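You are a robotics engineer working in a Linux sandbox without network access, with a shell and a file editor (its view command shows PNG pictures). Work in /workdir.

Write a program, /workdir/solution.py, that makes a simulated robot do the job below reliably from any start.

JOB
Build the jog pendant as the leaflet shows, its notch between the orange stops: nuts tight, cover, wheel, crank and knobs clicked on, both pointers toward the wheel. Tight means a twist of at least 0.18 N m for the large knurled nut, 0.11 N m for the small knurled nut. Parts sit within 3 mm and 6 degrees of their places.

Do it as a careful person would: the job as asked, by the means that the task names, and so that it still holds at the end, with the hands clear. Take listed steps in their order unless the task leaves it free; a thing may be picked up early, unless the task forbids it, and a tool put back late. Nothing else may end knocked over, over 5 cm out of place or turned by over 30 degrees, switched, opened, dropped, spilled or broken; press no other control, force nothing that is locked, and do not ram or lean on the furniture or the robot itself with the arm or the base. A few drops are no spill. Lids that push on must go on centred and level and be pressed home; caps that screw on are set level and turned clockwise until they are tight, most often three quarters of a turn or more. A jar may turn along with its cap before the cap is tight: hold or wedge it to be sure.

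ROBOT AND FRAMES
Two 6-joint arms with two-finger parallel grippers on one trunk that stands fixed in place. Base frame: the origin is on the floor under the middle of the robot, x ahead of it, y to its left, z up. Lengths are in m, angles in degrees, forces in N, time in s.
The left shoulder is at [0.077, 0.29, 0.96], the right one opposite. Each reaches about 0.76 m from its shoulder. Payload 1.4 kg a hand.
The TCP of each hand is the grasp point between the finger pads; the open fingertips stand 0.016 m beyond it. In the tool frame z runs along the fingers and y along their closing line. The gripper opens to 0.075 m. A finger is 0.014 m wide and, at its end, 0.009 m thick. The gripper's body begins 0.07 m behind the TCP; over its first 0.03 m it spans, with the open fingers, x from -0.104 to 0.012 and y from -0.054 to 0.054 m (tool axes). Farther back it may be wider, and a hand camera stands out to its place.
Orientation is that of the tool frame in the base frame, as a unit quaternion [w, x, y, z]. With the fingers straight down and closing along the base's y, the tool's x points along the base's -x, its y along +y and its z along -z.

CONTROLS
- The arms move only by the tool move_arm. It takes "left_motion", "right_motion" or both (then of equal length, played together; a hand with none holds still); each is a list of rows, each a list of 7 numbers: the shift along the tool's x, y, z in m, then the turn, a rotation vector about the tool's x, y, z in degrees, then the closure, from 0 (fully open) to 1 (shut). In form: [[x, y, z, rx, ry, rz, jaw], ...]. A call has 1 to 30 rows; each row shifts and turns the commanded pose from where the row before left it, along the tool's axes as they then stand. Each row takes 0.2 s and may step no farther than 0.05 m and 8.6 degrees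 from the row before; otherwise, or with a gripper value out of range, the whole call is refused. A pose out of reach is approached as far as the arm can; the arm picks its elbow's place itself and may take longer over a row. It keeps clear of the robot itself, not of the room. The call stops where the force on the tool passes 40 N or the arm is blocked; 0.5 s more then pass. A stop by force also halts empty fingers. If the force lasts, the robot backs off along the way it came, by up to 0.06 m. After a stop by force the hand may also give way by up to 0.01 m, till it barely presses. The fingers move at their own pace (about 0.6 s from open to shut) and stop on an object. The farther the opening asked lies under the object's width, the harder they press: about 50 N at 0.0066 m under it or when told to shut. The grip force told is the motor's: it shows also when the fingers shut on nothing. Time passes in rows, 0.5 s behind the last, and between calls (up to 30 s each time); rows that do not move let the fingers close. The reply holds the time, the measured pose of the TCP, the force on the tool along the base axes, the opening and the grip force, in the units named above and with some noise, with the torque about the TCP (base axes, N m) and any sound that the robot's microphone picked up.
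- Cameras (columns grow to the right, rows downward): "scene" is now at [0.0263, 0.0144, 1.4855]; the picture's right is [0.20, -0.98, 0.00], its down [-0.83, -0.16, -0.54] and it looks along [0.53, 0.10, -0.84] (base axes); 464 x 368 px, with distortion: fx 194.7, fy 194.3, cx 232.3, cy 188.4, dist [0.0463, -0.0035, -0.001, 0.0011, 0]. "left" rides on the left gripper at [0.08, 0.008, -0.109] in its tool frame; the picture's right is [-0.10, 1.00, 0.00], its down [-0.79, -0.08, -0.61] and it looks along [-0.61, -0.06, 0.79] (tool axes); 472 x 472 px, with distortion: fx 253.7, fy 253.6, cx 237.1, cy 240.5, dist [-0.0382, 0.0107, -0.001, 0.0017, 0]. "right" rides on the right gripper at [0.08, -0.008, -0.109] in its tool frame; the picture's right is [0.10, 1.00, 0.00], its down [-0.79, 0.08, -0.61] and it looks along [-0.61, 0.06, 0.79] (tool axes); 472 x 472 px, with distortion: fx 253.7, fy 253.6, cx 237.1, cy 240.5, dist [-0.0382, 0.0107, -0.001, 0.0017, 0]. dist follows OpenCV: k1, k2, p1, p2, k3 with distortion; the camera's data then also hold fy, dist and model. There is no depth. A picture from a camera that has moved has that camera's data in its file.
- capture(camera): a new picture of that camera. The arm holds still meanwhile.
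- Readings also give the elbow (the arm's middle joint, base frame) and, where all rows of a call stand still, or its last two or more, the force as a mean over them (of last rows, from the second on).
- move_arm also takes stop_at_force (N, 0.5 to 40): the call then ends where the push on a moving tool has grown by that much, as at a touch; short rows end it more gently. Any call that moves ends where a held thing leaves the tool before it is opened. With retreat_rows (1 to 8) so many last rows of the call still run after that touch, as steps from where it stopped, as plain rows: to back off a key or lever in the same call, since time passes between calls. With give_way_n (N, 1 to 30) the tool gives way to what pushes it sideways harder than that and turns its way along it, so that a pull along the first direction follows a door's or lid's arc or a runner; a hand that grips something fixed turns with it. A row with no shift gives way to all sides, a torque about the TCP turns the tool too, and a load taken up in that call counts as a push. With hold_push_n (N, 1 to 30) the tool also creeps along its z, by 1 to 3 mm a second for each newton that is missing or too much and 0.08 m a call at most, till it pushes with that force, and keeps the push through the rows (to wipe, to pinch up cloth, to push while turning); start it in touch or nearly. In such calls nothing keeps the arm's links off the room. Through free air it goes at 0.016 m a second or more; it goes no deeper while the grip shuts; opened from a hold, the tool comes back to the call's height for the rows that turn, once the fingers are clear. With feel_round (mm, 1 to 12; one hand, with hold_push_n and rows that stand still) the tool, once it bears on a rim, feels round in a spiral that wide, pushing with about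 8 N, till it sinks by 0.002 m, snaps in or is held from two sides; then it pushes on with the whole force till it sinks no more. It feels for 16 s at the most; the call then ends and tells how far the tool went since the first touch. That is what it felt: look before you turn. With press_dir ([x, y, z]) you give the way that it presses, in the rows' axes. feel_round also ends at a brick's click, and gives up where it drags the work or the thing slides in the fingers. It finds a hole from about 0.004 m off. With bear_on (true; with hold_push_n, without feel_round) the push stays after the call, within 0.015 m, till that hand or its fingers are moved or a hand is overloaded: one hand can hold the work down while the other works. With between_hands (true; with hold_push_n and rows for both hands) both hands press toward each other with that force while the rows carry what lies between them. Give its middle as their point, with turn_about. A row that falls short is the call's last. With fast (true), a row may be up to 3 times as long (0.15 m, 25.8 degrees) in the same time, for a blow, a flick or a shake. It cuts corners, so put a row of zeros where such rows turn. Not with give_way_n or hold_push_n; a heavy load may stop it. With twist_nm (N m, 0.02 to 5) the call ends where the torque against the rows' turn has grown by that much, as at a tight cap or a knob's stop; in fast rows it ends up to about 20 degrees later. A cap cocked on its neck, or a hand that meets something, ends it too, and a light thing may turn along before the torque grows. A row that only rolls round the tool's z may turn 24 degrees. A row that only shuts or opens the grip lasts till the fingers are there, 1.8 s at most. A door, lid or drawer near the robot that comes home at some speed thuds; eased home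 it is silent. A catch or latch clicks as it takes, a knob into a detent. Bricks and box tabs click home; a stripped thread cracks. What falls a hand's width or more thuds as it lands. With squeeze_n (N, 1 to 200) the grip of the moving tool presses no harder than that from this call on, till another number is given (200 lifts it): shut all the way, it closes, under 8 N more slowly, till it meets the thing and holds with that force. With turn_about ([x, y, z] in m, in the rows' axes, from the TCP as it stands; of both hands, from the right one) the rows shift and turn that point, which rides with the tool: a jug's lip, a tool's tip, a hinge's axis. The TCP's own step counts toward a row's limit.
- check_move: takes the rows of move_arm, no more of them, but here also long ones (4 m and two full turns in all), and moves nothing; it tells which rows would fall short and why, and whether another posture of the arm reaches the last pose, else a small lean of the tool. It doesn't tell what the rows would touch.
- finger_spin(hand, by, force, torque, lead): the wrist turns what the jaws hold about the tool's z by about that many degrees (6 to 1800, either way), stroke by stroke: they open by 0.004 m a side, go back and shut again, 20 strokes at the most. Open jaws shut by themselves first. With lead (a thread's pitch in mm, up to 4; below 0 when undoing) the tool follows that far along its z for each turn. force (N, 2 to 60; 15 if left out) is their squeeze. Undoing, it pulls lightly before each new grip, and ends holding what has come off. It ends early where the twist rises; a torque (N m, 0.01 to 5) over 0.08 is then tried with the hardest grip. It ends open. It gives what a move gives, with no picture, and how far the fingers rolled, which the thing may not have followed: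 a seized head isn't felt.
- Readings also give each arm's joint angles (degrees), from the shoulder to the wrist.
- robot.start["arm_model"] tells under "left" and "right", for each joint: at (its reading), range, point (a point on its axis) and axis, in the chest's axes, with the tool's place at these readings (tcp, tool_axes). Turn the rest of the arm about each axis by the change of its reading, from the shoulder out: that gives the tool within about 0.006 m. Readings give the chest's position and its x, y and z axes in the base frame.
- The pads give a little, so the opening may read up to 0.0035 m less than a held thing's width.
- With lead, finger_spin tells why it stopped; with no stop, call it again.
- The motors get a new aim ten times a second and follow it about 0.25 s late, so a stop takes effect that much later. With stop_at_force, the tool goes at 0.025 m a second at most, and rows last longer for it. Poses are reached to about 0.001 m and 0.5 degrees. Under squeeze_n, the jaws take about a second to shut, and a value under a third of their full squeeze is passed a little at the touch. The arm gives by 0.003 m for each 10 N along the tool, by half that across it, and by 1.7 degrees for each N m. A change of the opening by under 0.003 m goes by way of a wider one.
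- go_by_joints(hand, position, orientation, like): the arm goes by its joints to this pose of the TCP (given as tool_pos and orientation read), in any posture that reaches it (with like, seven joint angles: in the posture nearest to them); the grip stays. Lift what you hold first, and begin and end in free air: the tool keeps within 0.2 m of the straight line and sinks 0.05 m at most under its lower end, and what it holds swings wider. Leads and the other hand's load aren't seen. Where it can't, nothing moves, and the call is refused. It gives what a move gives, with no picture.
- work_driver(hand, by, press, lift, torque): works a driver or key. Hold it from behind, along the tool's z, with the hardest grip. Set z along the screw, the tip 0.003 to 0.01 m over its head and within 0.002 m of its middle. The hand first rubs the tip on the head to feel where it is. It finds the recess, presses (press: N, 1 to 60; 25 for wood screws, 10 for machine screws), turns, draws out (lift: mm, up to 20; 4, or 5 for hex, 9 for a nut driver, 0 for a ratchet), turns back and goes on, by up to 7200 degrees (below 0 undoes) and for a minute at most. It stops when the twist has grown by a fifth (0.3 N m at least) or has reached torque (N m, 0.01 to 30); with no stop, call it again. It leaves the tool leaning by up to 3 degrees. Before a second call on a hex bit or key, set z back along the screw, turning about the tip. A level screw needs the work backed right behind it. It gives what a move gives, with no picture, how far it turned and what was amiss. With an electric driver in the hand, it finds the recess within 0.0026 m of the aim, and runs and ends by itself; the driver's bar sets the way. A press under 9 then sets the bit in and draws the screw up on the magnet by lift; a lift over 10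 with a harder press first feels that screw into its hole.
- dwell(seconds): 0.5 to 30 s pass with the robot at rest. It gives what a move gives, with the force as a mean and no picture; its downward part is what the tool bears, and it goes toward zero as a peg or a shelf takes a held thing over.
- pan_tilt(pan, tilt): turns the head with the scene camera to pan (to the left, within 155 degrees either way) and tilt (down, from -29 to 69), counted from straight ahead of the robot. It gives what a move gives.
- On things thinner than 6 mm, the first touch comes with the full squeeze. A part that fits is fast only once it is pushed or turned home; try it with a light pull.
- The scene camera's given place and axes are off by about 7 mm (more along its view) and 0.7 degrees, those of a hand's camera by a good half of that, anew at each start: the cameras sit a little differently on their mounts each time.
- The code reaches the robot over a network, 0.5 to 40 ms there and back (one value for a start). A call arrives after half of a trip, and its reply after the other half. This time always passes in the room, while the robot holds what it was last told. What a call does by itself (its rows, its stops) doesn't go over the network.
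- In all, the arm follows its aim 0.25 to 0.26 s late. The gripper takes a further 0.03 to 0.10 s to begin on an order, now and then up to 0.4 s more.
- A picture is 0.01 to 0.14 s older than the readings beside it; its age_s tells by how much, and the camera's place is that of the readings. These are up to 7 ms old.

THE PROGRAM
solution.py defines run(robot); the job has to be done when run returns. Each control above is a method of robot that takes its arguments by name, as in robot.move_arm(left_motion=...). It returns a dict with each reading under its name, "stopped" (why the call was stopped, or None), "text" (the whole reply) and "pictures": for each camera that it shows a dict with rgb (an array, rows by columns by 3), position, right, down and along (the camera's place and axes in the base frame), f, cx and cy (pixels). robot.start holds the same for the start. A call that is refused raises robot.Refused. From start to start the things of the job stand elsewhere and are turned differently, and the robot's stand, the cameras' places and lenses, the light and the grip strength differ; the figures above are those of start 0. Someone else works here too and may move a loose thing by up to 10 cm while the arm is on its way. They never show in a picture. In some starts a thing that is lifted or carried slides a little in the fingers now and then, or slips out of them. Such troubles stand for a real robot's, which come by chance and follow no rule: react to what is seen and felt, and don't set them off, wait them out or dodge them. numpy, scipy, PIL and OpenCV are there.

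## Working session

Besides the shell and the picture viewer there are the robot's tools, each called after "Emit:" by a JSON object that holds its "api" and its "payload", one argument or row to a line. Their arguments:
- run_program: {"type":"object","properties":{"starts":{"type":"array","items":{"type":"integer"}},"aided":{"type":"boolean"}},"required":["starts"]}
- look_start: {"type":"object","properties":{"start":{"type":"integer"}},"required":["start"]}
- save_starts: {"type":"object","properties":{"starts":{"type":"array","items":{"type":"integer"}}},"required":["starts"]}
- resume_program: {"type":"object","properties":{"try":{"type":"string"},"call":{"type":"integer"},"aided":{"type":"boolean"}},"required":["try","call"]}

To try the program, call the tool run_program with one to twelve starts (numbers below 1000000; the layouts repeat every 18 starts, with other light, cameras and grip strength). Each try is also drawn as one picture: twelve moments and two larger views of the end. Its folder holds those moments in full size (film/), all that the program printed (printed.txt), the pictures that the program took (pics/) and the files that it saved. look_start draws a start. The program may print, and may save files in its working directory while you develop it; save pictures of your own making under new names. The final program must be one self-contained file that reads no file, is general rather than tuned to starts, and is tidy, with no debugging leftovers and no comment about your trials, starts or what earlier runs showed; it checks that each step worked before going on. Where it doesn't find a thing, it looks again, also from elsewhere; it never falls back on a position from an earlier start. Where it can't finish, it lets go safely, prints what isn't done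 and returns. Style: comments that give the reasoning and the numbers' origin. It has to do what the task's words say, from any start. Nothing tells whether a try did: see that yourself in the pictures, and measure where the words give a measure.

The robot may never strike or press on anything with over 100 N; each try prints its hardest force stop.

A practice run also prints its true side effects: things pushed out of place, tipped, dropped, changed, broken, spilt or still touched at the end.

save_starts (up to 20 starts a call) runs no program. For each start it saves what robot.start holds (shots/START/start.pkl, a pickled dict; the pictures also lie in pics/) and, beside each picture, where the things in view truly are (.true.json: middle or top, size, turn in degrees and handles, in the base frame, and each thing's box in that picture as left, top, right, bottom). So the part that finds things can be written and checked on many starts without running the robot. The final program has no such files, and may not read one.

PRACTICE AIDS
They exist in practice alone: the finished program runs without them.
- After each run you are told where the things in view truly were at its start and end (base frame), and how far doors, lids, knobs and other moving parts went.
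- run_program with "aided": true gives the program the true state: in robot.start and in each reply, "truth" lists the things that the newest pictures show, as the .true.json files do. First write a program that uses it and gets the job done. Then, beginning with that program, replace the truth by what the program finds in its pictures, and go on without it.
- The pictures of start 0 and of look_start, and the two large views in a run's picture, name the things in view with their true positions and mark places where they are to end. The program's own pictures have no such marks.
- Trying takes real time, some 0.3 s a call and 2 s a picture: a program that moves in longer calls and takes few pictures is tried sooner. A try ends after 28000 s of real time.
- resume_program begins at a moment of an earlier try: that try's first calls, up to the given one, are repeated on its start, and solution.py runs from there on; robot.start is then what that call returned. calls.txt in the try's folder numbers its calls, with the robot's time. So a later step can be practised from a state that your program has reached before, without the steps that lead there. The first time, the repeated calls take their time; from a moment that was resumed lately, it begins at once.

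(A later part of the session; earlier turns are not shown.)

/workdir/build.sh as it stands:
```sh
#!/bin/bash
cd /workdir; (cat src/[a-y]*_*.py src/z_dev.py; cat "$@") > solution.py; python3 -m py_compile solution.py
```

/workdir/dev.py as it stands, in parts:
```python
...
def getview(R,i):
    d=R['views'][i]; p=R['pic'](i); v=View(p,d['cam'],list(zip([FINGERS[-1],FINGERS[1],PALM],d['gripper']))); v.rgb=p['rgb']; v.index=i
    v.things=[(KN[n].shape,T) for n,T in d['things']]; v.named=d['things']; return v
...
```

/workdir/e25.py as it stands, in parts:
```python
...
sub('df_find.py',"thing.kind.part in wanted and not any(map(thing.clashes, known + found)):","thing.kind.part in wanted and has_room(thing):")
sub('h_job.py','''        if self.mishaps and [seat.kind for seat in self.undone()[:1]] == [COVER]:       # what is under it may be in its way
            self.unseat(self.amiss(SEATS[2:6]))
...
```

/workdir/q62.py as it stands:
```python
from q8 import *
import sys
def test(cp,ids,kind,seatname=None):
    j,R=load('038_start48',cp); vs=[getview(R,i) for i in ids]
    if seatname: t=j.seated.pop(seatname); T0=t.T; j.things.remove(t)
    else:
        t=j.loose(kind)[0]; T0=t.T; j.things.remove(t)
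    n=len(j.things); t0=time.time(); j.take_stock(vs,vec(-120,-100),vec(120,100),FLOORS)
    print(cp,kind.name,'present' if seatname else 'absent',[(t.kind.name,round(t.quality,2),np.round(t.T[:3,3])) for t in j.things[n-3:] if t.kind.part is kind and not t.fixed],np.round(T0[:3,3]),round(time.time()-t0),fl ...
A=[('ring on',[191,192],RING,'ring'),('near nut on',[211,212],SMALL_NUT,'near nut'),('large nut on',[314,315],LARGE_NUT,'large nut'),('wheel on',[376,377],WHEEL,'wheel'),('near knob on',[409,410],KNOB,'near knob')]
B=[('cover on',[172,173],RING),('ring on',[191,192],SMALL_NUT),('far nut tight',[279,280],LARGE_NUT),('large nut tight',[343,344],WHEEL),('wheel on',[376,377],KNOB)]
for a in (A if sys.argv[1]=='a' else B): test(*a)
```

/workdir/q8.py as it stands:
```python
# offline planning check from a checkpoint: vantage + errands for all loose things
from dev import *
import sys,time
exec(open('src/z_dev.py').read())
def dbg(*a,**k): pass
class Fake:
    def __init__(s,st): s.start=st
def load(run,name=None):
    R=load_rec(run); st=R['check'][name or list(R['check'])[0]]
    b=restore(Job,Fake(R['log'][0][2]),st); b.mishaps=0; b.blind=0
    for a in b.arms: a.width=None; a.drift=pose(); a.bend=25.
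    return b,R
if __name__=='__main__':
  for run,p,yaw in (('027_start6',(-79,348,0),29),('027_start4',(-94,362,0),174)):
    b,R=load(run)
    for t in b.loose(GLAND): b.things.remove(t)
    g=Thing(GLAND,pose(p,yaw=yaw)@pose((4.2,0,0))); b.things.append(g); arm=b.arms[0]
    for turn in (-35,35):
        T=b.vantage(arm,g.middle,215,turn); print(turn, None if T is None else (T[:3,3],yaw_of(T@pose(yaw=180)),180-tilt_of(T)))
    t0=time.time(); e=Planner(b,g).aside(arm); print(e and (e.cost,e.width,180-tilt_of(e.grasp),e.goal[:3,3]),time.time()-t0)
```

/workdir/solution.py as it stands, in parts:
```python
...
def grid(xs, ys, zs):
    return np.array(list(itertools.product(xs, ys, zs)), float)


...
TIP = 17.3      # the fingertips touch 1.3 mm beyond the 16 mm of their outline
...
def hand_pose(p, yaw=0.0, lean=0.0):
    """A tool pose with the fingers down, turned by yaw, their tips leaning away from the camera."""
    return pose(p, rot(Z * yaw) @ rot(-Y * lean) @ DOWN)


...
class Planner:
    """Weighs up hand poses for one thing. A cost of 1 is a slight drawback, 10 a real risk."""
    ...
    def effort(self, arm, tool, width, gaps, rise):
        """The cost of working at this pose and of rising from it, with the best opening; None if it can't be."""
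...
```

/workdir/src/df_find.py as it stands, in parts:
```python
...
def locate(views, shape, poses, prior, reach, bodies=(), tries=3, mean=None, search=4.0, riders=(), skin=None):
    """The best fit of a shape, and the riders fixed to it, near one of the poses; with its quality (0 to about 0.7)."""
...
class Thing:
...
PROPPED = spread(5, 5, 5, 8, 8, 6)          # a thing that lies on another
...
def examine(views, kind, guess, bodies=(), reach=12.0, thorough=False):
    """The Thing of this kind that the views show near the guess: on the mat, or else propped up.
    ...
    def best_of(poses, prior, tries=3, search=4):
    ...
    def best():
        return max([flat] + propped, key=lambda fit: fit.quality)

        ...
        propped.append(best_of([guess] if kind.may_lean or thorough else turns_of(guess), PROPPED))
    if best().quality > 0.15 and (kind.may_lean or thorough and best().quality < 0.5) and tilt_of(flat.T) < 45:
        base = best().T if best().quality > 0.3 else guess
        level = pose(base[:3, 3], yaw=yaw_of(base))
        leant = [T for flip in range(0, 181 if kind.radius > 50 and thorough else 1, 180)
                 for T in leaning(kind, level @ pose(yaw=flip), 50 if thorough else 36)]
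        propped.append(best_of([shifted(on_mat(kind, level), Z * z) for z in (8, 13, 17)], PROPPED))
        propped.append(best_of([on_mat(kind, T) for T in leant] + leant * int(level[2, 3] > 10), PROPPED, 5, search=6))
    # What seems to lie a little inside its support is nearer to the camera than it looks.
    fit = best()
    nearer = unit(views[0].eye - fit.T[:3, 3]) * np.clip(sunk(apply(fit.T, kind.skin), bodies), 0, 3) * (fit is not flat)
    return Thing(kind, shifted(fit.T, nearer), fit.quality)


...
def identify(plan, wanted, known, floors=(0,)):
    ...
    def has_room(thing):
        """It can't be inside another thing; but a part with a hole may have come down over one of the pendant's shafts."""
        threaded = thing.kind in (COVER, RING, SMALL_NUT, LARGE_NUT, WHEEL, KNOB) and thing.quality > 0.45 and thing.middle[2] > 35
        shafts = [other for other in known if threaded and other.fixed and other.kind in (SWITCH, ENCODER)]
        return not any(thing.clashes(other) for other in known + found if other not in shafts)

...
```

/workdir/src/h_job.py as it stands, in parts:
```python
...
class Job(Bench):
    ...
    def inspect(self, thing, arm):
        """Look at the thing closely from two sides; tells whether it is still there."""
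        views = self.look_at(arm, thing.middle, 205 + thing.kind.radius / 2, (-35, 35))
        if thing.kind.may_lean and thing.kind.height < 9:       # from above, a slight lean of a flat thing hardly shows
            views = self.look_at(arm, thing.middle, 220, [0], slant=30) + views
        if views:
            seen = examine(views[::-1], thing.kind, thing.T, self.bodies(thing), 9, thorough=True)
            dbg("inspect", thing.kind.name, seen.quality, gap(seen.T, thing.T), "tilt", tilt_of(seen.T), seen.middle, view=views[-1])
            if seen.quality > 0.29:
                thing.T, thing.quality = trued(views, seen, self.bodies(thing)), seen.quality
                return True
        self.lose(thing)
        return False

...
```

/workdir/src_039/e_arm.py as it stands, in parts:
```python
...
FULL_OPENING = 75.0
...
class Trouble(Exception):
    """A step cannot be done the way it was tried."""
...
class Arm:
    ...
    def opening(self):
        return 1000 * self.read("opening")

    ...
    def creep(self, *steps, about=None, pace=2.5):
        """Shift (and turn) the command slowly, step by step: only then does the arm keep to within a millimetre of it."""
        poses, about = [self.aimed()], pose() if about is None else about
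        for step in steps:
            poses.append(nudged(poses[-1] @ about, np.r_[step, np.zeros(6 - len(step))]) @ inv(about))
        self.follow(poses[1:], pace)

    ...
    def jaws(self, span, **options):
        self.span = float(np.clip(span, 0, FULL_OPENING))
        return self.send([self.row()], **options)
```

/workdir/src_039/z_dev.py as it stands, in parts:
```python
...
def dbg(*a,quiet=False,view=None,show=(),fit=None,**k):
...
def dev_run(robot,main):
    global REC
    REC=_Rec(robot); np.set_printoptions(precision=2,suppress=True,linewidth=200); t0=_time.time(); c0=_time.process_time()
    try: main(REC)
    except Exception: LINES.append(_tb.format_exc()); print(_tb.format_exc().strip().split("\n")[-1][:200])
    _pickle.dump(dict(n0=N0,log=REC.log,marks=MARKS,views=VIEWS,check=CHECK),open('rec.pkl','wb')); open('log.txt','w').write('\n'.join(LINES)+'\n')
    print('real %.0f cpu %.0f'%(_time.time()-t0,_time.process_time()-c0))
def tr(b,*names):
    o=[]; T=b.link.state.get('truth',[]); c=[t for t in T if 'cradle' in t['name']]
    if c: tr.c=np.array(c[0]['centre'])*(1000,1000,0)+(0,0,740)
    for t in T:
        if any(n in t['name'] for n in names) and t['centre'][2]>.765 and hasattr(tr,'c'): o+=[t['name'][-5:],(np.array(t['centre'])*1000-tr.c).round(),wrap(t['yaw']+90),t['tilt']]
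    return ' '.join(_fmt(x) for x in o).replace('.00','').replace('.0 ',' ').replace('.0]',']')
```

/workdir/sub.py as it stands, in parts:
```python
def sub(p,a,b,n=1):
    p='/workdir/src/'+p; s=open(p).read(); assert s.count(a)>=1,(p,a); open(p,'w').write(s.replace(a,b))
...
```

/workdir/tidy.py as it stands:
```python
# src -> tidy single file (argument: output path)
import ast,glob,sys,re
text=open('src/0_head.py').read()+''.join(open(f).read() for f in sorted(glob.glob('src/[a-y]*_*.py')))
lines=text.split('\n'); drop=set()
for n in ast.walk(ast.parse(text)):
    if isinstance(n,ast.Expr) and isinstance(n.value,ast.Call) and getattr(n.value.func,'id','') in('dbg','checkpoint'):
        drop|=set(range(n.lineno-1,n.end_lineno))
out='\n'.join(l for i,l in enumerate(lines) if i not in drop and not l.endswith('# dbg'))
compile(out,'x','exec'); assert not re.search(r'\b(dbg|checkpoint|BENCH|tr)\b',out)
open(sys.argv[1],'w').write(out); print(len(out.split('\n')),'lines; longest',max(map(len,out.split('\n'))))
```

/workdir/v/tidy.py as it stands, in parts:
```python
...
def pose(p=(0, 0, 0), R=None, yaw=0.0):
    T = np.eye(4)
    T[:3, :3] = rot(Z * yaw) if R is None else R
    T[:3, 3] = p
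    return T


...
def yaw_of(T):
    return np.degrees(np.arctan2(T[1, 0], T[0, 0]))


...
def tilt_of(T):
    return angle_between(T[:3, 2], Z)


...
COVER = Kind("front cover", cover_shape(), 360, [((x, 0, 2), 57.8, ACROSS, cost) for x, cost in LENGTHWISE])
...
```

```bash
cd /workdir && sed -i 's/thing.quality > 0.45 and thing.middle\[2\] > 35/thing.quality > 0.42 and thing.middle[2] > 35/' src/df_find.py && cat > t_drop2.py <<'E'
DROPPED=set(); _descend=Job.descend; _insert=Job.insert; _advance=Job.advance; CUR=[None]
def insert(job,seat,*a):
    CUR[0]=seat
    try: return _insert(job,seat,*a)
    finally: CUR[0]=None
def descend(job,arm,measure,height,last,about=None):
    seat=CUR[0]
    if seat and seat.name in('cover','ring','near nut') and seat.name not in DROPPED:
        DROPPED.add(seat.name)
        if seat.name!='cover' or job.link.robot.start['left_tool_pos'][1]>0.2: _descend(job,arm,measure,height,last,about)
        arm.jaws(min(arm.opening()+10,FULL_OPENING)); arm.creep(Z*3); arm.jaws(max(0,arm.opening()-1)); arm.width=None
        dbg('SAY dropped',seat.name,tr(job,'cover','ring','nut')); print('dropped',seat.name,tr(job,'cover','ring','nut'))
        raise Trouble('injected drop')
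    return _descend(job,arm,measure,height,last,about)
def advance(job):
    if 'near nut' in job.seated or job.link.state['time_s']>1500: raise SystemError('enough')
    return _advance(job)
Job.insert,Job.descend,Job.advance=insert,descend,advance
_run=run
def run(robot): dev_run(robot,_run)
E
./build.sh t_job.py; sed -i "s/t=j.loose(kind)\[0\]; T0=t.T; j.things.remove(t)/T0=pose(); [j.things.remove(t) for t in j.loose(kind)[:1]]/; s/for a in (A if sys.argv\[1\]=='a' else B)/for a in (B[2:4] if sys.argv[1]=='a' else B[4:]+B[1:2])/" q62.py; (timeout 100 python3 q62.py a > /tmp/a.txt 2>&1 &  timeout 100 python3 q62.py b > /tmp/b.txt 2>&1; wait); cat /tmp/a.txt /tmp/b.txt | cut -c1-250; ./build.sh t_drop2.py
```

```text
far nut tight large nut absent [] [0. 0. 0.] 1
large nut tight hand wheel absent [] [0. 0. 0.] 4
wheel on knob absent [] [0. 0. 0.] 10
ring on small nut absent [] [0. 0. 0.] 6
```

Emit:
{"api": "run_program", "payload": {
  "starts": [48,53],
  "aided": true
}}

```text
start 48: the program ran to its end; ended at 1806 s after 1037 calls; force stops 0; side effects: none; picture: runs/040_start48/film.png
truly, at the start (base frame, m): back shell middle [0.371, 0.2, 0.749], turned -91.0 degrees; circuit board middle [0.548, 0.205, 0.749], turned 166.0 degrees; round encoder middle [0.421, 0.367, 0.763], turned 21.0 degrees; rotary switch middle [0.478, 0.268, 0.76], turned -140.0 degrees; rotary switch middle [0.332, 0.394, 0.76], turned 36.0 degrees; cable gland middle [0.436, 0.432, 0.747], turned -123.0 degrees; scale ring middle [0.378, -0.133, 0.749], turned -138.0 degrees; front cover middle [0.372, -0.044, 0.746], turned -89.0 degrees; large knurled nut middle [0.406, -0.151, 0.744], turned -104.0 degrees; hand wheel middle [0.551, -0.137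, 0.747], turned -102.0 degrees; crank handle middle [0.382, -0.212, 0.753], turned -153.0 degrees; small knurled nut middle [0.5, -0.206, 0.744], turned -95.0 degrees; small knurled nut middle [0.435, -0.236, 0.744], turned -58.0 degrees; selector knob middle [0.562, -0.016, 0.748], turned 140.0 degrees; selector knob middle [0.473, -0.147, 0.748], turned -74.0 degrees; assembly cradle middle [0.4, 0.08, 0.752], turned -90.0 degrees
truly, at the end (base frame, m): back shell middle [0.4, 0.08, 0.763], turned -90.0 degrees; circuit board middle [0.405, 0.079, 0.77], turned -90.0 degrees; round encoder middle [0.445, 0.079, 0.786], turned -8.0 degrees; rotary switch middle [0.355, 0.079, 0.783], turned 180.0 degrees; rotary switch middle [0.389, 0.079, 0.783], turned 90.0 degrees; cable gland middle [0.311, 0.08, 0.765], turned -90.0 degrees; scale ring middle [0.378, -0.133, 0.749], turned -138.0 degrees; front cover middle [0.407, -0.024, 0.746], turned 90.0 degrees; large knurled nut middle [0.406, -0.151, 0.744], turned -104.0 degrees; hand wheel middle [0.551, -0.137, 0.747], turned -102.0 degrees; small knurled nut middle [0.5, -0.206, 0.744], turned -95.0 degrees; small knurled nut middle [0.435, -0.236, 0.744], turned -58.0 degrees; selector knob middle [0.562, -0.016, 0.748], turned 140.0 degrees; selector knob middle [0.473, -0.147, 0.748], turned -74.0 degrees; crank block middle [0.33, -0.21, 0.747], turned -90.0 degrees; board rest middle [0.375, 0.29, 0.748], turned -90.0 degrees
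Mishap: the gland does not go into its place.
dropped cover cover [3 -10 54] -14 37
Mishap: injected drop.
Mishap: no arm can take the front cover to its place.
Mishap: no arm can take the front cover to its place.
Mishap: no arm can take the front cover to its place.
Mishap: no arm can take the front cover to its place.
Mishap: the front cover is no longer where it was.
Mishap: no arm can take the front cover to its place.
Mishap: no arm can take the front cover to its place.
Mishap: the cover does not go into its place.
SystemError: enough
real 1843 cpu 432

start 53: the program ran to its end; ended at 1462 s after 938 calls; force stops 0; side effects: none; picture: runs/040_start53/film.png
truly, at the start (base frame, m): back shell middle [0.419, 0.231, 0.749], turned -89.0 degrees; circuit board middle [0.406, 0.377, 0.762], turned -110.0 degrees; round encoder middle [0.593, 0.229, 0.763], turned 74.0 degrees; rotary switch middle [0.63, 0.293, 0.76], turned -44.0 degrees; cable gland middle [0.342, 0.423, 0.747], turned 144.0 degrees; scale ring middle [0.446, -0.052, 0.743], turned 16.0 degrees; front cover middle [0.427, 0.02, 0.746], turned -88.0 degrees; large knurled nut middle [0.481, -0.063, 0.747], turned -81.0 degrees; hand wheel middle [0.593, 0.05, 0.747], turned -84.0 degrees; crank handle middle [0.504, -0.119, 0.753], turned -73.0 degrees; small knurled nut middle [0.465, -0.168, 0.744], turned 41.0 degrees; small knurled nut middle [0.58, -0.112, 0.744], turned -106.0 degrees; selector knob middle [0.54, 0.034, 0.748], turned 62.0 degrees; selector knob middle [0.576, -0.022, 0.748], turned -87.0 degrees; board rest middle [0.425, 0.332, 0.748], turned -92.0 degrees; handwheel pendant middle [0.46, -0.618, 1.022], turned -94.0 degrees
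truly, at the end (base frame, m): back shell middle [0.45, 0.13, 0.763], turned -90.0 degrees; round encoder middle [0.497, 0.129, 0.786], turned 60.0 degrees; rotary switch middle [0.406, 0.13, 0.783], turned -1.0 degrees; rotary switch middle [0.441, 0.129, 0.783], turned -1.0 degrees; cable gland middle [0.361, 0.13, 0.765], turned -90.0 degrees; scale ring middle [0.497, 0.13, 0.788], turned 44.0 degrees; front cover middle [0.45, 0.13, 0.779], turned -91.0 degrees; large knurled nut middle [0.429, 0.007, 0.744], turned -24.0 degrees; hand wheel middle [0.593, 0.05, 0.747], turned -84.0 degrees; crank handle middle [0.504, -0.119, 0.753], turned -73.0 degrees; small knurled nut middle [0.465, -0.168, 0.744], turned 41.0 degrees; small knurled nut middle [0.406, 0.13, 0.792], turned -84.0 degrees; selector knob middle [0.54, 0.034, 0.748], turned 62.0 degrees; selector knob middle [0.576, -0.022, 0.748], turned -87.0 degrees; board rest middle [0.425, 0.332, 0.748], turned -92.0 degrees; crank block middle [0.38, -0.16, 0.747], turned -90.0 degrees
Mishap: the gland does not go into its place.
dropped cover cover [0 0 40] -1 0
Mishap: injected drop.
dropped ring  ring [47 -1 48] 119 0 cover [0 0 39] 0 0
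Mishap: injected drop.
dropped near nut  ring [47 0 48] 134 0 cover [0 0 39] -1 0 d nut [-44 0 52] 6 0
Mishap: injected drop.
SystemError: enough
real 1424 cpu 315
```

```bash
cd /workdir && python3 tidy.py solution.py && N=$(grep -n "SAY dropped" runs/040_start48/log.txt | head -1 | cut -d: -f1); tail -n +$N runs/040_start48/log.txt | grep -E "inspect|found|TROUBLE|direct|relay|errand|seated|landed|SAY|grip " | cut -c1-190 | head -70; grep -n -i "cover\|flip" src/df_find.py src/g_plan.py | cut -c1-170; sed -n '/^def trued/,/^def /p' solution.py | head -30
```

```text
2808 lines; longest 132
 604  914s SAY dropped cover cover [3 -10 54] -14 37
 604  914s TROUBLE injected drop
 609  921s found | missing front cover large nut
 614  931s found | missing front cover large nut
 620  946s found | missing front cover large nut
 647  998s found e nut 0.53 | missing front cover
 676 1050s found cover 0.48 | missing
 681 1077s inspect front cover 0.39 [-6.0 -8.9 -29.7 9.1 -20.1 176.0] tilt 25.79 [-3.3 -13.0 27.1] #242
 685 1090s inspect front cover 0.44 [-0.8 6.2 -3.7 18.7 -3.5 -0.9] tilt 6.94 [-4.4 -8.8 24.0] #244
 685 1090s direct None
 685 1090s TROUBLE no arm can take the front cover to its place
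 692 1116s inspect front cover 0.44 [5.6 -2.1 -6.9 -0.2 -1.3 0.1] tilt 6.61 [1.0 -10.9 17.1] #246
 696 1127s inspect front cover 0.41 [-3.5 0.7 1.2 -0.3 -2.1 0.2] tilt 6.65 [-2.7 -10.2 18.3] #248
 696 1127s direct None
 696 1127s TROUBLE no arm can take the front cover to its place
 702 1147s inspect front cover 0.35 [1.7 1.5 7.2 2.0 1.7 -0.2] tilt 4.89 [-0.8 -8.9 25.5] #250
 706 1160s inspect front cover 0.36 [-4.6 0.4 -5.6 11.6 12.3 179.2] tilt 6.65 [-5.0 -8.7 19.9] #252
 706 1160s direct None
 706 1160s TROUBLE no arm can take the front cover to its place
 713 1182s inspect front cover 0.36 [6.0 -5.7 1.1 -17.0 -0.5 1.8] tilt 20.97 [0.9 -12.6 20.6] #254
 717 1195s inspect front cover 0.41 [-3.2 4.6 -2.3 13.9 -6.1 0.1] tilt 6.56 [-3.0 -9.4 18.7] #256
 717 1195s direct None
 717 1195s TROUBLE no arm can take the front cover to its place
 723 1217s inspect front cover 0.34 [1.2 -3.6 5.8 -13.8 7.1 -0.4] tilt 21.12 [-0.9 -11.6 24.0] #258
 727 1230s inspect front cover 0.29 [0.3 5.7 -3.5 24.5 -1.5 -2.1] tilt 6.44 [-0.8 -8.5 20.9] #260
 729 1238s found | missing front cover
 734 1248s found | missing front cover
 740 1262s found | missing front cover
 767 1315s found | missing front cover
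 798 1369s found cover 0.70 | missing
 803 1391s inspect front cover 0.59 [0.7 -0.1 -0.1 0.7 -0.1 -0.4] tilt 37.50 [2.9 -10.5 55.5] #291
 803 1391s direct 4.47
 803 1391s errand cover right 4.47 yaw -18.33 lean 10.00 open 71.80
 816 1420s TROUBLE the front cover is no longer where it was
 825 1438s inspect front cover 0.31 [5.5 7.7 -37.9 8.7 59.0 -161.3] tilt 10.56 [0.7 -0.0 19.2] #298
 829 1450s inspect front cover 0.39 [2.0 -1.8 -1.8 1.4 4.7 3.3] tilt 7.05 [3.1 -2.0 17.5] #300
 829 1450s direct None
 829 1450s TROUBLE no arm can take the front cover to its place
 835 1468s inspect front cover 0.58 [-5.4 -0.9 -2.9 -1.1 3.6 -0.1] tilt 7.93 [-1.9 -2.8 14.5] #302
 839 1480s inspect front cover 0.34 [5.0 2.7 2.8 17.8 -1.9 0.4] tilt 10.02 [2.9 -2.1 17.3] #304
 839 1480s direct None
 839 1480s TROUBLE no arm can take the front cover to its place
 845 1503s inspect front cover 0.09 [2.1 1.4 -2.9 -10.8 -2.9 -0.0] tilt 3.42 [4.7 0.5 14.5] #306
 847 1506s found cover 0.61 | missing
 852 1518s inspect front cover 0.59 [0.3 0.0 1.1 0.8 0.1 0.1] tilt 1.90 [-5.9 -102.9 5.5] #309
 859 1533s seated rotary switch 0.59 [0.2 0.1 1.0 1.5 -1.4 0.2] [-43.6 -0.3 24.2] [True, True, True] #312
 859 1533s seated rotary switch 0.64 [-0.3 0.2 1.0 0.5 -0.4 1.0] [-10.1 -0.3 24.2] [True, True, True] #312
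 859 1533s seated encoder 0.65 [-0.5 0.8 1.3 1.0 0.8 -0.0] [45.6 0.1 24.5] [True, True, True] #312
 859 1533s seated cable gland 0.59 [0.1 0.8 -0.5 1.9 -0.9 -0.7] [-84.9 0.3 18.6] [True, True, True] #312
 864 1544s inspect front cover 0.58 [0.3 0.1 -0.0 0.1 0.2 0.2] tilt 1.98 [-5.5 -102.7 5.5] #314
 864 1544s direct None
 864 1544s relay front cover right 2.63 [-40.0 -125.0 0.0] -30.00 lean 0.00 tilt 0.00
 884 1576s grip 57.20 57.80
 902 1609s inspect front cover 0.60 [0.2 -2.0 -1.4 -1.5 -3.0 179.6] tilt 2.13 [-37.8 -125.0 5.0] #328
 902 1609s direct 3.37
 902 1609s errand cover right 3.37 yaw 150.53 lean 0.00 open 71.80
 912 1625s grip 56.90 57.80
 938 1662s landed cover 1 [-3.1 -4.2 -31.5 -1.0 0.8 0.2] -1.90 aim [-0.0 0.0] home 0.00 stand 31.70
 953 1681s landed cover 1 [-0.2 -1.1 -7.7 -1.2 -0.7 0.2] 4.70 aim [0.0 -0.0] home 0.00 stand 7.92
 972 1707s landed cover 2 [-0.4 -0.1 -7.6 -1.4 -0.6 -0.0] 7.20 aim [-0.1 -0.3] home 0.00 stand 8.02
 990 1731s landed cover 3 [-0.6 -0.1 -9.0 -0.6 0.6 0.3] 6.00 aim [-0.4 -0.4] home 0.00 stand 9.56
1008 1755s landed cover 4 [-0.4 -0.6 -7.6 -0.4 -0.9 0.1] 7.70 aim [-0.8 -0.4] home 0.00 stand 8.21
1019 1769s TROUBLE the cover does not go into its place
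    if 'near nut' in job.seated or job.link.state['time_s']>1500: raise SystemError('enough')
src/df_find.py:85:        poses = [pose(view.eye + rays.mean(axis=0) * 30 * scale / np.sqrt(spreads[1]), yaw=yaw + flip + turn)
src/df_find.py:87:                 for flip in (0, 180) for turn in (-6, -3, 0, 3, 6) for scale in (0.9, 0.95, 1, 1.05, 1.1)]
src/df_find.py:268:        leant = [T for flip in range(0, 181 if kind.radius > 50 and thorough else 1, 180)
src/df_find.py:269:                 for T in leaning(kind, level @ pose(yaw=flip), 50 if thorough else 36)]
src/df_find.py:320:        threaded = thing.kind in (COVER, RING, SMALL_NUT, LARGE_NUT, WHEEL, KNOB) and thing.quality > 0.42 and thing.middle[2] > 35
def trued(views, thing, bodies):
    """The pose of a wheel or knob turned to agree with its mark, which the fit of its whole outline hardly heeds."""
    if thing.kind not in (WHEEL, KNOB):
        return thing.T
    mark, turn_of = (POINTER, pointer_turn) if thing.kind is KNOB else (WHEEL.shape.paints[-1][1], eyelet_turn)
    turns = []
    for view in views:
        fit = fit_edges([view], [(thing.kind.shape, pose())], thing.T, spread(2, 2, 2, 0.5, 0.5, 0.5), bodies)
        steep = angle_between(view.eye - thing.middle, thing.T[:3, 2]) < 52
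        if fit.support > 0.35 and steep and view.sees(apply(fit.T, mark), bodies).all():
            turns.append(turn_of(view, fit.T))
    turns = [turn for turn in turns if turn is not None]
    return thing.T @ pose(yaw=np.mean(turns) if turns else 0)


# ---------------------------------------------------------------------------
# The arms.
# ---------------------------------------------------------------------------

DOWN = np.diag([-1.0, 1.0, -1.0])     # fingers straight down, closing along the base's y
FULL_OPENING = 75.0
TIP = 17.3      # the fingertips touch 1.3 mm beyond the 16 mm of their outline


class Trouble(Exception):
    """A step cannot be done the way it was tried."""


class Bump(Trouble):
    """The arm met something in what was taken for free air."""
```

```bash
cd /workdir && cp -r src src_040 && cat > e26.py <<'E'
from sub import *
sub('df_find.py','''    # What seems to lie a little inside its support is nearer to the camera than it looks.
''','''    if kind is COVER and best() is not flat:        # its outline fits either way round; only its holes tell which
        propped.append(best_of([best().T @ pose(yaw=180)], PROPPED))
    # What seems to lie a little inside its support is nearer to the camera than it looks.
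''')
sub('h_job.py','''            if seen.quality > 0.29:
''','''            # The shell has the cover's colour and outline, and the cover's middle can't be lower than the shell's rim.
            mistaken = thing.kind is COVER and (np.abs(seen.middle) < (60, 25, 32)).all()
            if seen.quality > 0.29 and not mistaken:
''')
E
python3 e26.py && ./build.sh t_job.py && cat > q63.py <<'E'
from q8 import *
import sys
j,R=load('040_start48','gland on'); bodies=[t.body for t in j.things if t.kind is not COVER]
ids,T=(([326,327,328],pose((-40,-125,0),yaw=-30)),([312+1,314],pose((-5.9,-102.9,0),yaw=180)))[int(sys.argv[1])]
vs=[getview(R,i) for i in ids[-2:]]
s=examine(vs[::-1],COVER,T,bodies,9,thorough=True); print(ids,round(s.quality,3),np.round(s.middle,1),round(yaw_of(s.T)),round(tilt_of(s.T),1))
for f in (0,180):
    fit=locate(vs[::-1],COVER.shape,[s.T@pose(yaw=f)],PROPPED,9,bodies); print(f,round(fit.quality,3),round(yaw_of(fit.T)))
print([ (t['yaw'],t['tilt']) for t in R['log'][901][2].get('truth',[]) if 'cover' in t['name']],[ (t['yaw'],t['tilt']) for t in R['log'][864][2].get('truth',[]) if 'cover' in t['name']])
E
(timeout 40 python3 q63.py 0 > /tmp/a.txt 2>&1 &  timeout 40 python3 q63.py 1 > /tmp/b.txt 2>&1; wait); cat /tmp/a.txt /tmp/b.txt | cut -c1-200; python3 tidy.py solution.py; python3 undef.py solution.py | grep -v "unused local"
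```

```text
[326, 327, 328] 0.587 [ -37.8 -125.     4.7] 151 2.2
0 0.606 150
180 0.576 -30
[(-119.0, 180)] [(92.0, 180)]
[313, 314] 0.563 [  -5.6 -104.1    4.5] 2 0.7
0 0.612 2
180 0.562 -178
[(-119.0, 180)] [(92.0, 180)]
2812 lines; longest 132
unused globals ['run', '_', 'finger_shape']
unused methods []
unread attrs set()
```

```bash
cd /workdir && cp src_040/df_find.py src/df_find.py && python3 tidy.py solution.py && python3 -m py_compile solution.py && grep -c -E "dbg|checkpoint|truth|DROPPED" solution.py; diff <(cat src_039/[a-y]*_*.py) <(cat src/[a-y]*_*.py); md5sum solution.py
```

```text
2810 lines; longest 132
0
1076a1077,1082
>     def has_room(thing):
>         """It can't be inside another thing; but a part with a hole may have come down over one of the pendant's shafts."""
>         threaded = thing.kind in (COVER, RING, SMALL_NUT, LARGE_NUT, WHEEL, KNOB) and thing.quality > 0.42 and thing.middle[2] > 35
>         shafts = [other for other in known if threaded and other.fixed and other.kind in (SWITCH, ENCODER)]
>         return not any(thing.clashes(other) for other in known + found if other not in shafts)
> 
1088c1094
<         if thing.quality > 0.36 and thing.kind.part in wanted and not any(map(thing.clashes, known + found)):
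---
>         if thing.quality > 0.36 and thing.kind.part in wanted and has_room(thing):
2123c2129,2131
<             if seen.quality > 0.29:
---
>             # The shell has the cover's colour and outline, and the cover's middle can't be lower than the shell's rim.
>             mistaken = thing.kind is COVER and (np.abs(seen.middle) < (60, 25, 32)).all()
>             if seen.quality > 0.29 and not mistaken:
2780,2781c2788,2792
<         if self.mishaps and [seat.kind for seat in self.undone()[:1]] == [COVER]:       # what is under it may be in its way
<             self.unseat(self.amiss(SEATS[2:6]))
---
>         if self.mishaps and [seat.kind for seat in self.undone()[:1]] == [COVER]:
>             # What belongs under the cover may be in its way; but that can't be seen while the cover lies over the shell.
>             cover = self.fetch(COVER)
>             if not (np.abs(apply(cover.T, COVER.skin)[:, :2]) < SHELL.shape.high[:2]).all(axis=1).any():
>                 self.unseat(self.amiss(SEATS[2:6]))
f9af9c657c40fb9b801a28c5719fdbe8  solution.py
```

Emit:
{"api": "run_program", "payload": {
  "starts": [75,58,59,60],
  "aided": false
}}

```text
start 75: the program ran to its end; ended at 2424 s after 1516 calls; force stops 0; side effects: none; picture: runs/041_start75/film.png
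truly, at the start (base frame, m): back shell middle [0.511, 0.278, 0.749], turned -91.0 degrees; circuit board middle [0.446, 0.39, 0.765], turned -117.0 degrees; round encoder middle [0.667, 0.41, 0.763], turned -123.0 degrees; rotary switch middle [0.442, 0.53, 0.76], turned 92.0 degrees; rotary switch middle [0.584, 0.444, 0.76], turned -179.0 degrees; cable gland middle [0.583, 0.156, 0.747], turned -3.0 degrees; scale ring middle [0.354, -0.17, 0.743], turned 130.0 degrees; front cover middle [0.415, 0.084, 0.746], turned -90.0 degrees; large knurled nut middle [0.461, -0.061, 0.744], turned -79.0 degrees; hand wheel middle [0.533, -0.012, 0.747], turned -117.0 degrees; small knurled nut middle [0.428, -0.111, 0.744], turned -84.0 degrees; small knurled nut middle [0.532, -0.107, 0.744], turned 138.0 degrees; selector knob middle [0.536, 0.084, 0.748], turned -82.0 degrees; selector knob middle [0.577, 0.045, 0.748], turned -94.0 degrees; step knob middle [0.402, -0.559, 1.001], turned to -0.0 degrees (shut 0.0, open -90.0); axis knob middle [0.431, -0.556, 1.03], turned to -0.0 degrees (shut 0.0, open -135.0)
truly, at the end (base frame, m): back shell middle [0.45, 0.18, 0.763], turned -90.0 degrees; cable gland middle [0.361, 0.18, 0.765], turned -90.0 degrees; scale ring middle [0.496, 0.179, 0.788], turned 83.0 degrees; front cover middle [0.45, 0.18, 0.779], turned -91.0 degrees; hand wheel middle [0.496, 0.179, 0.807], turned -92.0 degrees; crank handle middle [0.496, 0.164, 0.819], turned 98.0 degrees; small knurled nut middle [0.406, 0.18, 0.789], turned -96.0 degrees; small knurled nut middle [0.44, 0.18, 0.789], turned -100.0 degrees; selector knob middle [0.406, 0.18, 0.801], turned -90.0 degrees; selector knob middle [0.44, 0.18, 0.801], turned -89.0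 degrees; handwheel pendant middle [0.46, -0.568, 1.022], turned -94.0 degrees; assembly cradle middle [0.45, 0.18, 0.752], turned -90.0 degrees; board rest middle [0.462, 0.409, 0.748], turned -105.0 degrees; crank block middle [0.38, -0.11, 0.747], turned -90.0 degrees; pendant cord middle [0.589, -0.437, 1.065]; ring peg middle [0.385, -0.025, 0.748], turned -90.0 degrees
truly, parts that move: step knob turns from 0 (shut) to -90 (open) degrees: -0 at the start, -0 to -0 on the way, -0 at the end; axis knob turns from 0 (shut) to -135 (open) degrees: -0 at the start, -0 to -0 on the way, -0 at the end
Mishap: the right arm was stopped: out of reach.
Mishap: the left arm was stopped: stopped in row 6 (left hand): the held thing left the tool; the commanded pose is now the measured one.
The pendant is built.

start 58: the program ran to its end; ended at 2407 s after 1494 calls; force stops 0; side effects: none; picture: runs/041_start58/film.png
truly, at the start (base frame, m): back shell middle [0.397, 0.166, 0.749], turned -87.0 degrees; circuit board middle [0.471, 0.305, 0.765], turned -85.0 degrees; round encoder middle [0.533, 0.126, 0.763], turned 172.0 degrees; rotary switch middle [0.586, 0.332, 0.76], turned -138.0 degrees; rotary switch middle [0.53, 0.202, 0.76], turned 98.0 degrees; cable gland middle [0.356, 0.392, 0.747], turned 84.0 degrees; scale ring middle [0.461, -0.18, 0.743], turned 37.0 degrees; front cover middle [0.444, -0.083, 0.746], turned 92.0 degrees; large knurled nut middle [0.5, -0.16, 0.744], turned -107.0 degrees; hand wheel middle [0.565, -0.211, 0.747], turned -87.0 degrees; crank handle middle [0.437, -0.297, 0.746], turned -114.0 degrees; small knurled nut middle [0.444, -0.278, 0.744], turned -86.0 degrees; small knurled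 nut middle [0.6, -0.267, 0.744], turned -123.0 degrees; selector knob middle [0.598, -0.06, 0.748], turned -84.0 degrees; selector knob middle [0.586, -0.013, 0.748], turned 83.0 degrees; assembly cradle middle [0.45, 0.03, 0.752], turned -90.0 degrees
truly, at the end (base frame, m): back shell middle [0.45, 0.03, 0.763], turned -90.0 degrees; cable gland middle [0.361, 0.03, 0.765], turned -90.0 degrees; scale ring middle [0.495, 0.031, 0.788], turned -174.0 degrees; front cover middle [0.45, 0.03, 0.779], turned -89.0 degrees; large knurled nut middle [0.496, 0.031, 0.795], turned -107.0 degrees; hand wheel middle [0.496, 0.031, 0.807], turned -91.0 degrees; crank handle middle [0.496, 0.016, 0.819], turned 140.0 degrees; small knurled nut middle [0.406, 0.03, 0.789], turned -23.0 degrees; small knurled nut middle [0.44, 0.03, 0.789], turned -71.0 degrees; selector knob middle [0.44, 0.03, 0.801], turned -88.0 degrees; selector knob middle [0.406, 0.03, 0.801], turned -90.0 degrees; crank block middle [0.38, -0.26, 0.747], turned -90.0 degrees; ring peg middle [0.385, -0.175, 0.748], turned -90.0 degrees; board rest middle [0.464, 0.274, 0.748], turned -85.0 degrees; assembly cradle middle [0.45, 0.03, 0.752], turned -90.0 degrees; pendant cord middle [0.589, -0.587, 1.065]
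Mishap: a part has sprung off.
Mishap: no arm can get at the hand wheel.
Mishap: no arm can get at the hand wheel.
Mishap: no arm can get at the hand wheel.
Mishap: no arm can get at the hand wheel.
Mishap: no arm can get at the hand wheel.
Mishap: no arm can get at the hand wheel.
Mishap: no arm can get at the hand wheel.
Mishap: no arm can get at the hand wheel.
Mishap: no arm can get at the hand wheel.
Mishap: no arm can get at the hand wheel.
Stopped, because no arm can get at the hand wheel.
The pendant is built.

start 59: the program ran to its end; ended at 2369 s after 1534 calls; force stops 0; side effects: none; picture: runs/041_start59/film.png
truly, at the start (base frame, m): back shell middle [0.39, 0.247, 0.749], turned -100.0 degrees; circuit board middle [0.395, 0.4, 0.762], turned -133.0 degrees; round encoder middle [0.526, 0.482, 0.763], turned -7.0 degrees; rotary switch middle [0.524, 0.233, 0.76], turned 132.0 degrees; cable gland middle [0.547, 0.351, 0.747], turned -97.0 degrees; scale ring middle [0.563, -0.16, 0.743], turned -112.0 degrees; front cover middle [0.402, 0.019, 0.746], turned -88.0 degrees; large knurled nut middle [0.407, -0.092, 0.744], turned 103.0 degrees; hand wheel middle [0.48, -0.075, 0.747], turned 59.0 degrees; crank handle middle [0.528, 0.12, 0.753], turned 140.0 degrees; small knurled nut middle [0.405, -0.193, 0.744], turned -79.0 degrees; small knurled nut middle [0.481, -0.217, 0.744], turned 121.0 degrees; selector knob middle [0.513, 0.038, 0.748], turned -102.0 degrees; selector knob middle [0.576, 0.048, 0.748], turned -90.0 degrees; step knob middle [0.352, -0.609, 1.001], turned to -0.0 degrees (shut 0.0, open -90.0); axis knob middle [0.381, -0.606, 1.03], turned to -0.0 degrees (shut 0.0, open -135.0)
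truly, at the end (base frame, m): back shell middle [0.4, 0.13, 0.763], turned -90.0 degrees; cable gland middle [0.311, 0.13, 0.765], turned -90.0 degrees; scale ring middle [0.446, 0.131, 0.788], turned -127.0 degrees; front cover middle [0.4, 0.13, 0.779], turned -88.0 degrees; large knurled nut middle [0.446, 0.131, 0.795], turned 71.0 degrees; hand wheel middle [0.446, 0.131, 0.807], turned -88.0 degrees; crank handle middle [0.447, 0.116, 0.819], turned 142.0 degrees; small knurled nut middle [0.356, 0.128, 0.789], turned -41.0 degrees; small knurled nut middle [0.39, 0.129, 0.789], turned 154.0 degrees; selector knob middle [0.356, 0.128, 0.801], turned -87.0 degrees; selector knob middle [0.39, 0.129, 0.801], turned -88.0 degrees; board rest middle [0.354, 0.348, 0.748], turned -82.0 degrees; crank block middle [0.33, -0.16, 0.747], turned -90.0 degrees; assembly cradle middle [0.4, 0.13, 0.752], turned -90.0 degrees; ring peg middle [0.335, -0.075, 0.748], turned -90.0 degrees; pendant cord middle [0.539, -0.487, 1.065]
truly, parts that move: step knob turns from 0 (shut) to -90 (open) degrees: -0 at the start, -0 to -0 on the way, -0 at the end; axis knob turns from 0 (shut) to -135 (open) degrees: -0 at the start, -0 to -0 on the way, -0 at the end
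Mishap: the small nut does not sit in the fingers as it should.
The pendant is built.

start 60: the program ran to its end; ended at 2368 s after 1499 calls; force stops 0; side effects: none; picture: runs/041_start60/film.png
truly, at the start (base frame, m): back shell middle [0.434, 0.237, 0.749], turned 90.0 degrees; circuit board middle [0.439, 0.502, 0.749], turned 89.0 degrees; round encoder middle [0.491, 0.356, 0.763], turned 3.0 degrees; rotary switch middle [0.363, 0.407, 0.76], turned -26.0 degrees; cable gland middle [0.321, 0.478, 0.747], turned -61.0 degrees; scale ring middle [0.391, -0.051, 0.751], turned -50.0 degrees; front cover middle [0.361, 0.017, 0.746], turned -89.0 degrees; large knurled nut middle [0.391, -0.048, 0.744], turned -121.0 degrees; hand wheel middle [0.481, -0.079, 0.747], turned -96.0 degrees; crank handle middle [0.293, -0.036, 0.753], turned -126.0 degrees; small knurled nut middle [0.421, -0.185, 0.744], turned -89.0 degrees; small knurled nut middle [0.421, -0.131, 0.744], turned 152.0 degrees; selector knob middle [0.554, 0.129, 0.748], turned -141.0 degrees; selector knob middle [0.531, 0.027, 0.748], turned -73.0 degrees; step knob middle [0.352, -0.609, 1.001], turned to -0.0 degrees (shut 0.0, open -90.0); axis knob middle [0.381, -0.606, 1.03], turned to -0.0 degrees (shut 0.0, open -135.0)
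truly, at the end (base frame, m): back shell middle [0.4, 0.13, 0.763], turned -90.0 degrees; cable gland middle [0.311, 0.13, 0.765], turned -90.0 degrees; scale ring middle [0.446, 0.129, 0.788], turned -58.0 degrees; front cover middle [0.4, 0.13, 0.779], turned -90.0 degrees; large knurled nut middle [0.446, 0.13, 0.795], turned 178.0 degrees; hand wheel middle [0.446, 0.13, 0.807], turned -92.0 degrees; crank handle middle [0.445, 0.115, 0.819], turned -96.0 degrees; small knurled nut middle [0.39, 0.13, 0.789], turned -61.0 degrees; small knurled nut middle [0.356, 0.131, 0.789], turned -180.0 degrees; selector knob middle [0.356, 0.131, 0.801], turned -90.0 degrees; selector knob middle [0.39, 0.13, 0.801], turned -90.0 degrees; board rest middle [0.375, 0.34, 0.748], turned -90.0 degrees; crank block middle [0.33, -0.16, 0.747], turned -90.0 degrees; assembly cradle middle [0.4, 0.13, 0.752], turned -90.0 degrees; ring peg middle [0.335, -0.075, 0.748], turned -90.0 degrees; handwheel pendant middle [0.41, -0.618, 1.022], turned -94.0 degrees
truly, parts that move: step knob turns from 0 (shut) to -90 (open) degrees: -0 at the start, -0 to -0 on the way, -0 at the end; axis knob turns from 0 (shut) to -135 (open) degrees: -0 at the start, -0 to -0 on the way, -0 at the end
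The pendant is built.
```

```bash
cd /workdir && cp solution.py solution_041.py && cat > q64.py <<'E'
from q8 import *
for run in ('038_start49','038_start51','038_start48','038_start64'):
    j,R=load(run,'crank on'); out=[]
    for name,ys in (('wheel',[0]),('wheel',[0,8]),('near knob',[0]),('far knob',[0]),('crank',[0])):
        t=j.seated[name]; P=Planner(j,t)
        g=[hand_pose(s,yaw,lean)@pose(-Z*TIP) for lean in (0,15) for s in grid([0],ys,[t.kind.height+1]) for yaw in range(-90,91,45)]
        out.append((name,ys,sum(bool(P.effort(a,t.T@x,0,(2,),40)) for x in g for a in j.arms)))
    t=j.seated['cover']; P=Planner(j,t)
    for xs in ((10,-27),(-27,-64)):
        g=[hand_pose(s,yaw,lean)@pose(-Z*TIP) for lean in (0,15) for s in grid(xs,(-22,0,22),[t.kind.height+1]) for yaw in range(-90,91,45)]
        out.append((xs,sum(bool(P.effort(a,t.T@x,0,(2,),40)) for x in g for a in j.arms)))
    print(run,out,flush=True)
E
./build.sh t_job.py; timeout 40 python3 q64.py; cp solution_041.py solution.py; cat smoke.py | head -30
```

```text
038_start49 [('wheel', [0], 0), ('wheel', [0, 8], 8), ('near knob', [0], 16), ('far knob', [0], 15), ('crank', [0], 8), ((10, -27), 19), ((-27, -64), 23)]
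038_start51 [('wheel', [0], 0), ('wheel', [0, 8], 0), ('near knob', [0], 10), ('far knob', [0], 4), ('crank', [0], 0), ((10, -27), 7), ((-27, -64), 15)]
038_start48 [('wheel', [0], 1), ('wheel', [0, 8], 8), ('near knob', [0], 15), ('far knob', [0], 13), ('crank', [0], 8), ((10, -27), 20), ((-27, -64), 22)]
038_start64 [('wheel', [0], 1), ('wheel', [0, 8], 7), ('near knob', [0], 9), ('far knob', [0], 10), ('crank', [0], 5), ((10, -27), 14), ((-27, -64), 16)]
# kinematic smoke test: no pictures
from q8 import *
np.set_printoptions(precision=1,suppress=True,linewidth=200)
def stub(j,pop_at=None):
    n=[0]
    def call(name,**k):
        n[0]+=1; r=dict(stopped=None,text='')
        for a in j.arms:
            if f'{a.side}_motion' in k:
                q=np.zeros(7); q[a.JOINTS]=a.command; j.link.state[f'{a.side}_joint angles']=list(q)
                j.link.state[f'{a.side}_opening']=(a.span or 24)/1000
                for row in k[f'{a.side}_motion']:
                    lim=3 if k.get('fast') else 1
                    assert np.linalg.norm(row[:3])<=0.05*lim and np.linalg.norm(row[3:6])<=8.6*lim,row
                if 'twist_nm' in k and j.nuts['large nut'].turned>1060: r['stopped']='torque'; a.command=a.command*0.1+0.9*a.before
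                a.before=a.command; j.link.state[f'{a.side}_wrist_torque']=[0,0,0.4]
                q[a.JOINTS]=a.command; j.link.state[f'{a.side}_joint angles']=list(q)
        return r
    j.link.call=call; j.look=lambda a:True; j.two_views=lambda *a:[1]; j.measure_seated=lambda *a:(np.zeros(6),0.5)
    return n
if __name__=='__main__':
    j,R=load('029_start4','large nut on'); n=stub(j)
    import dev
    g=Job.tighten.__globals__; g['tr']=lambda *a:''; tr=lambda *a:''
    j.tighten(SEATS[10]); print(n,j.tight,j.nuts['large nut'].__dict__); raise SystemExit
    j.link.pops+=1
    try: j.mend()
    except Trouble as e: print(e,n)
```

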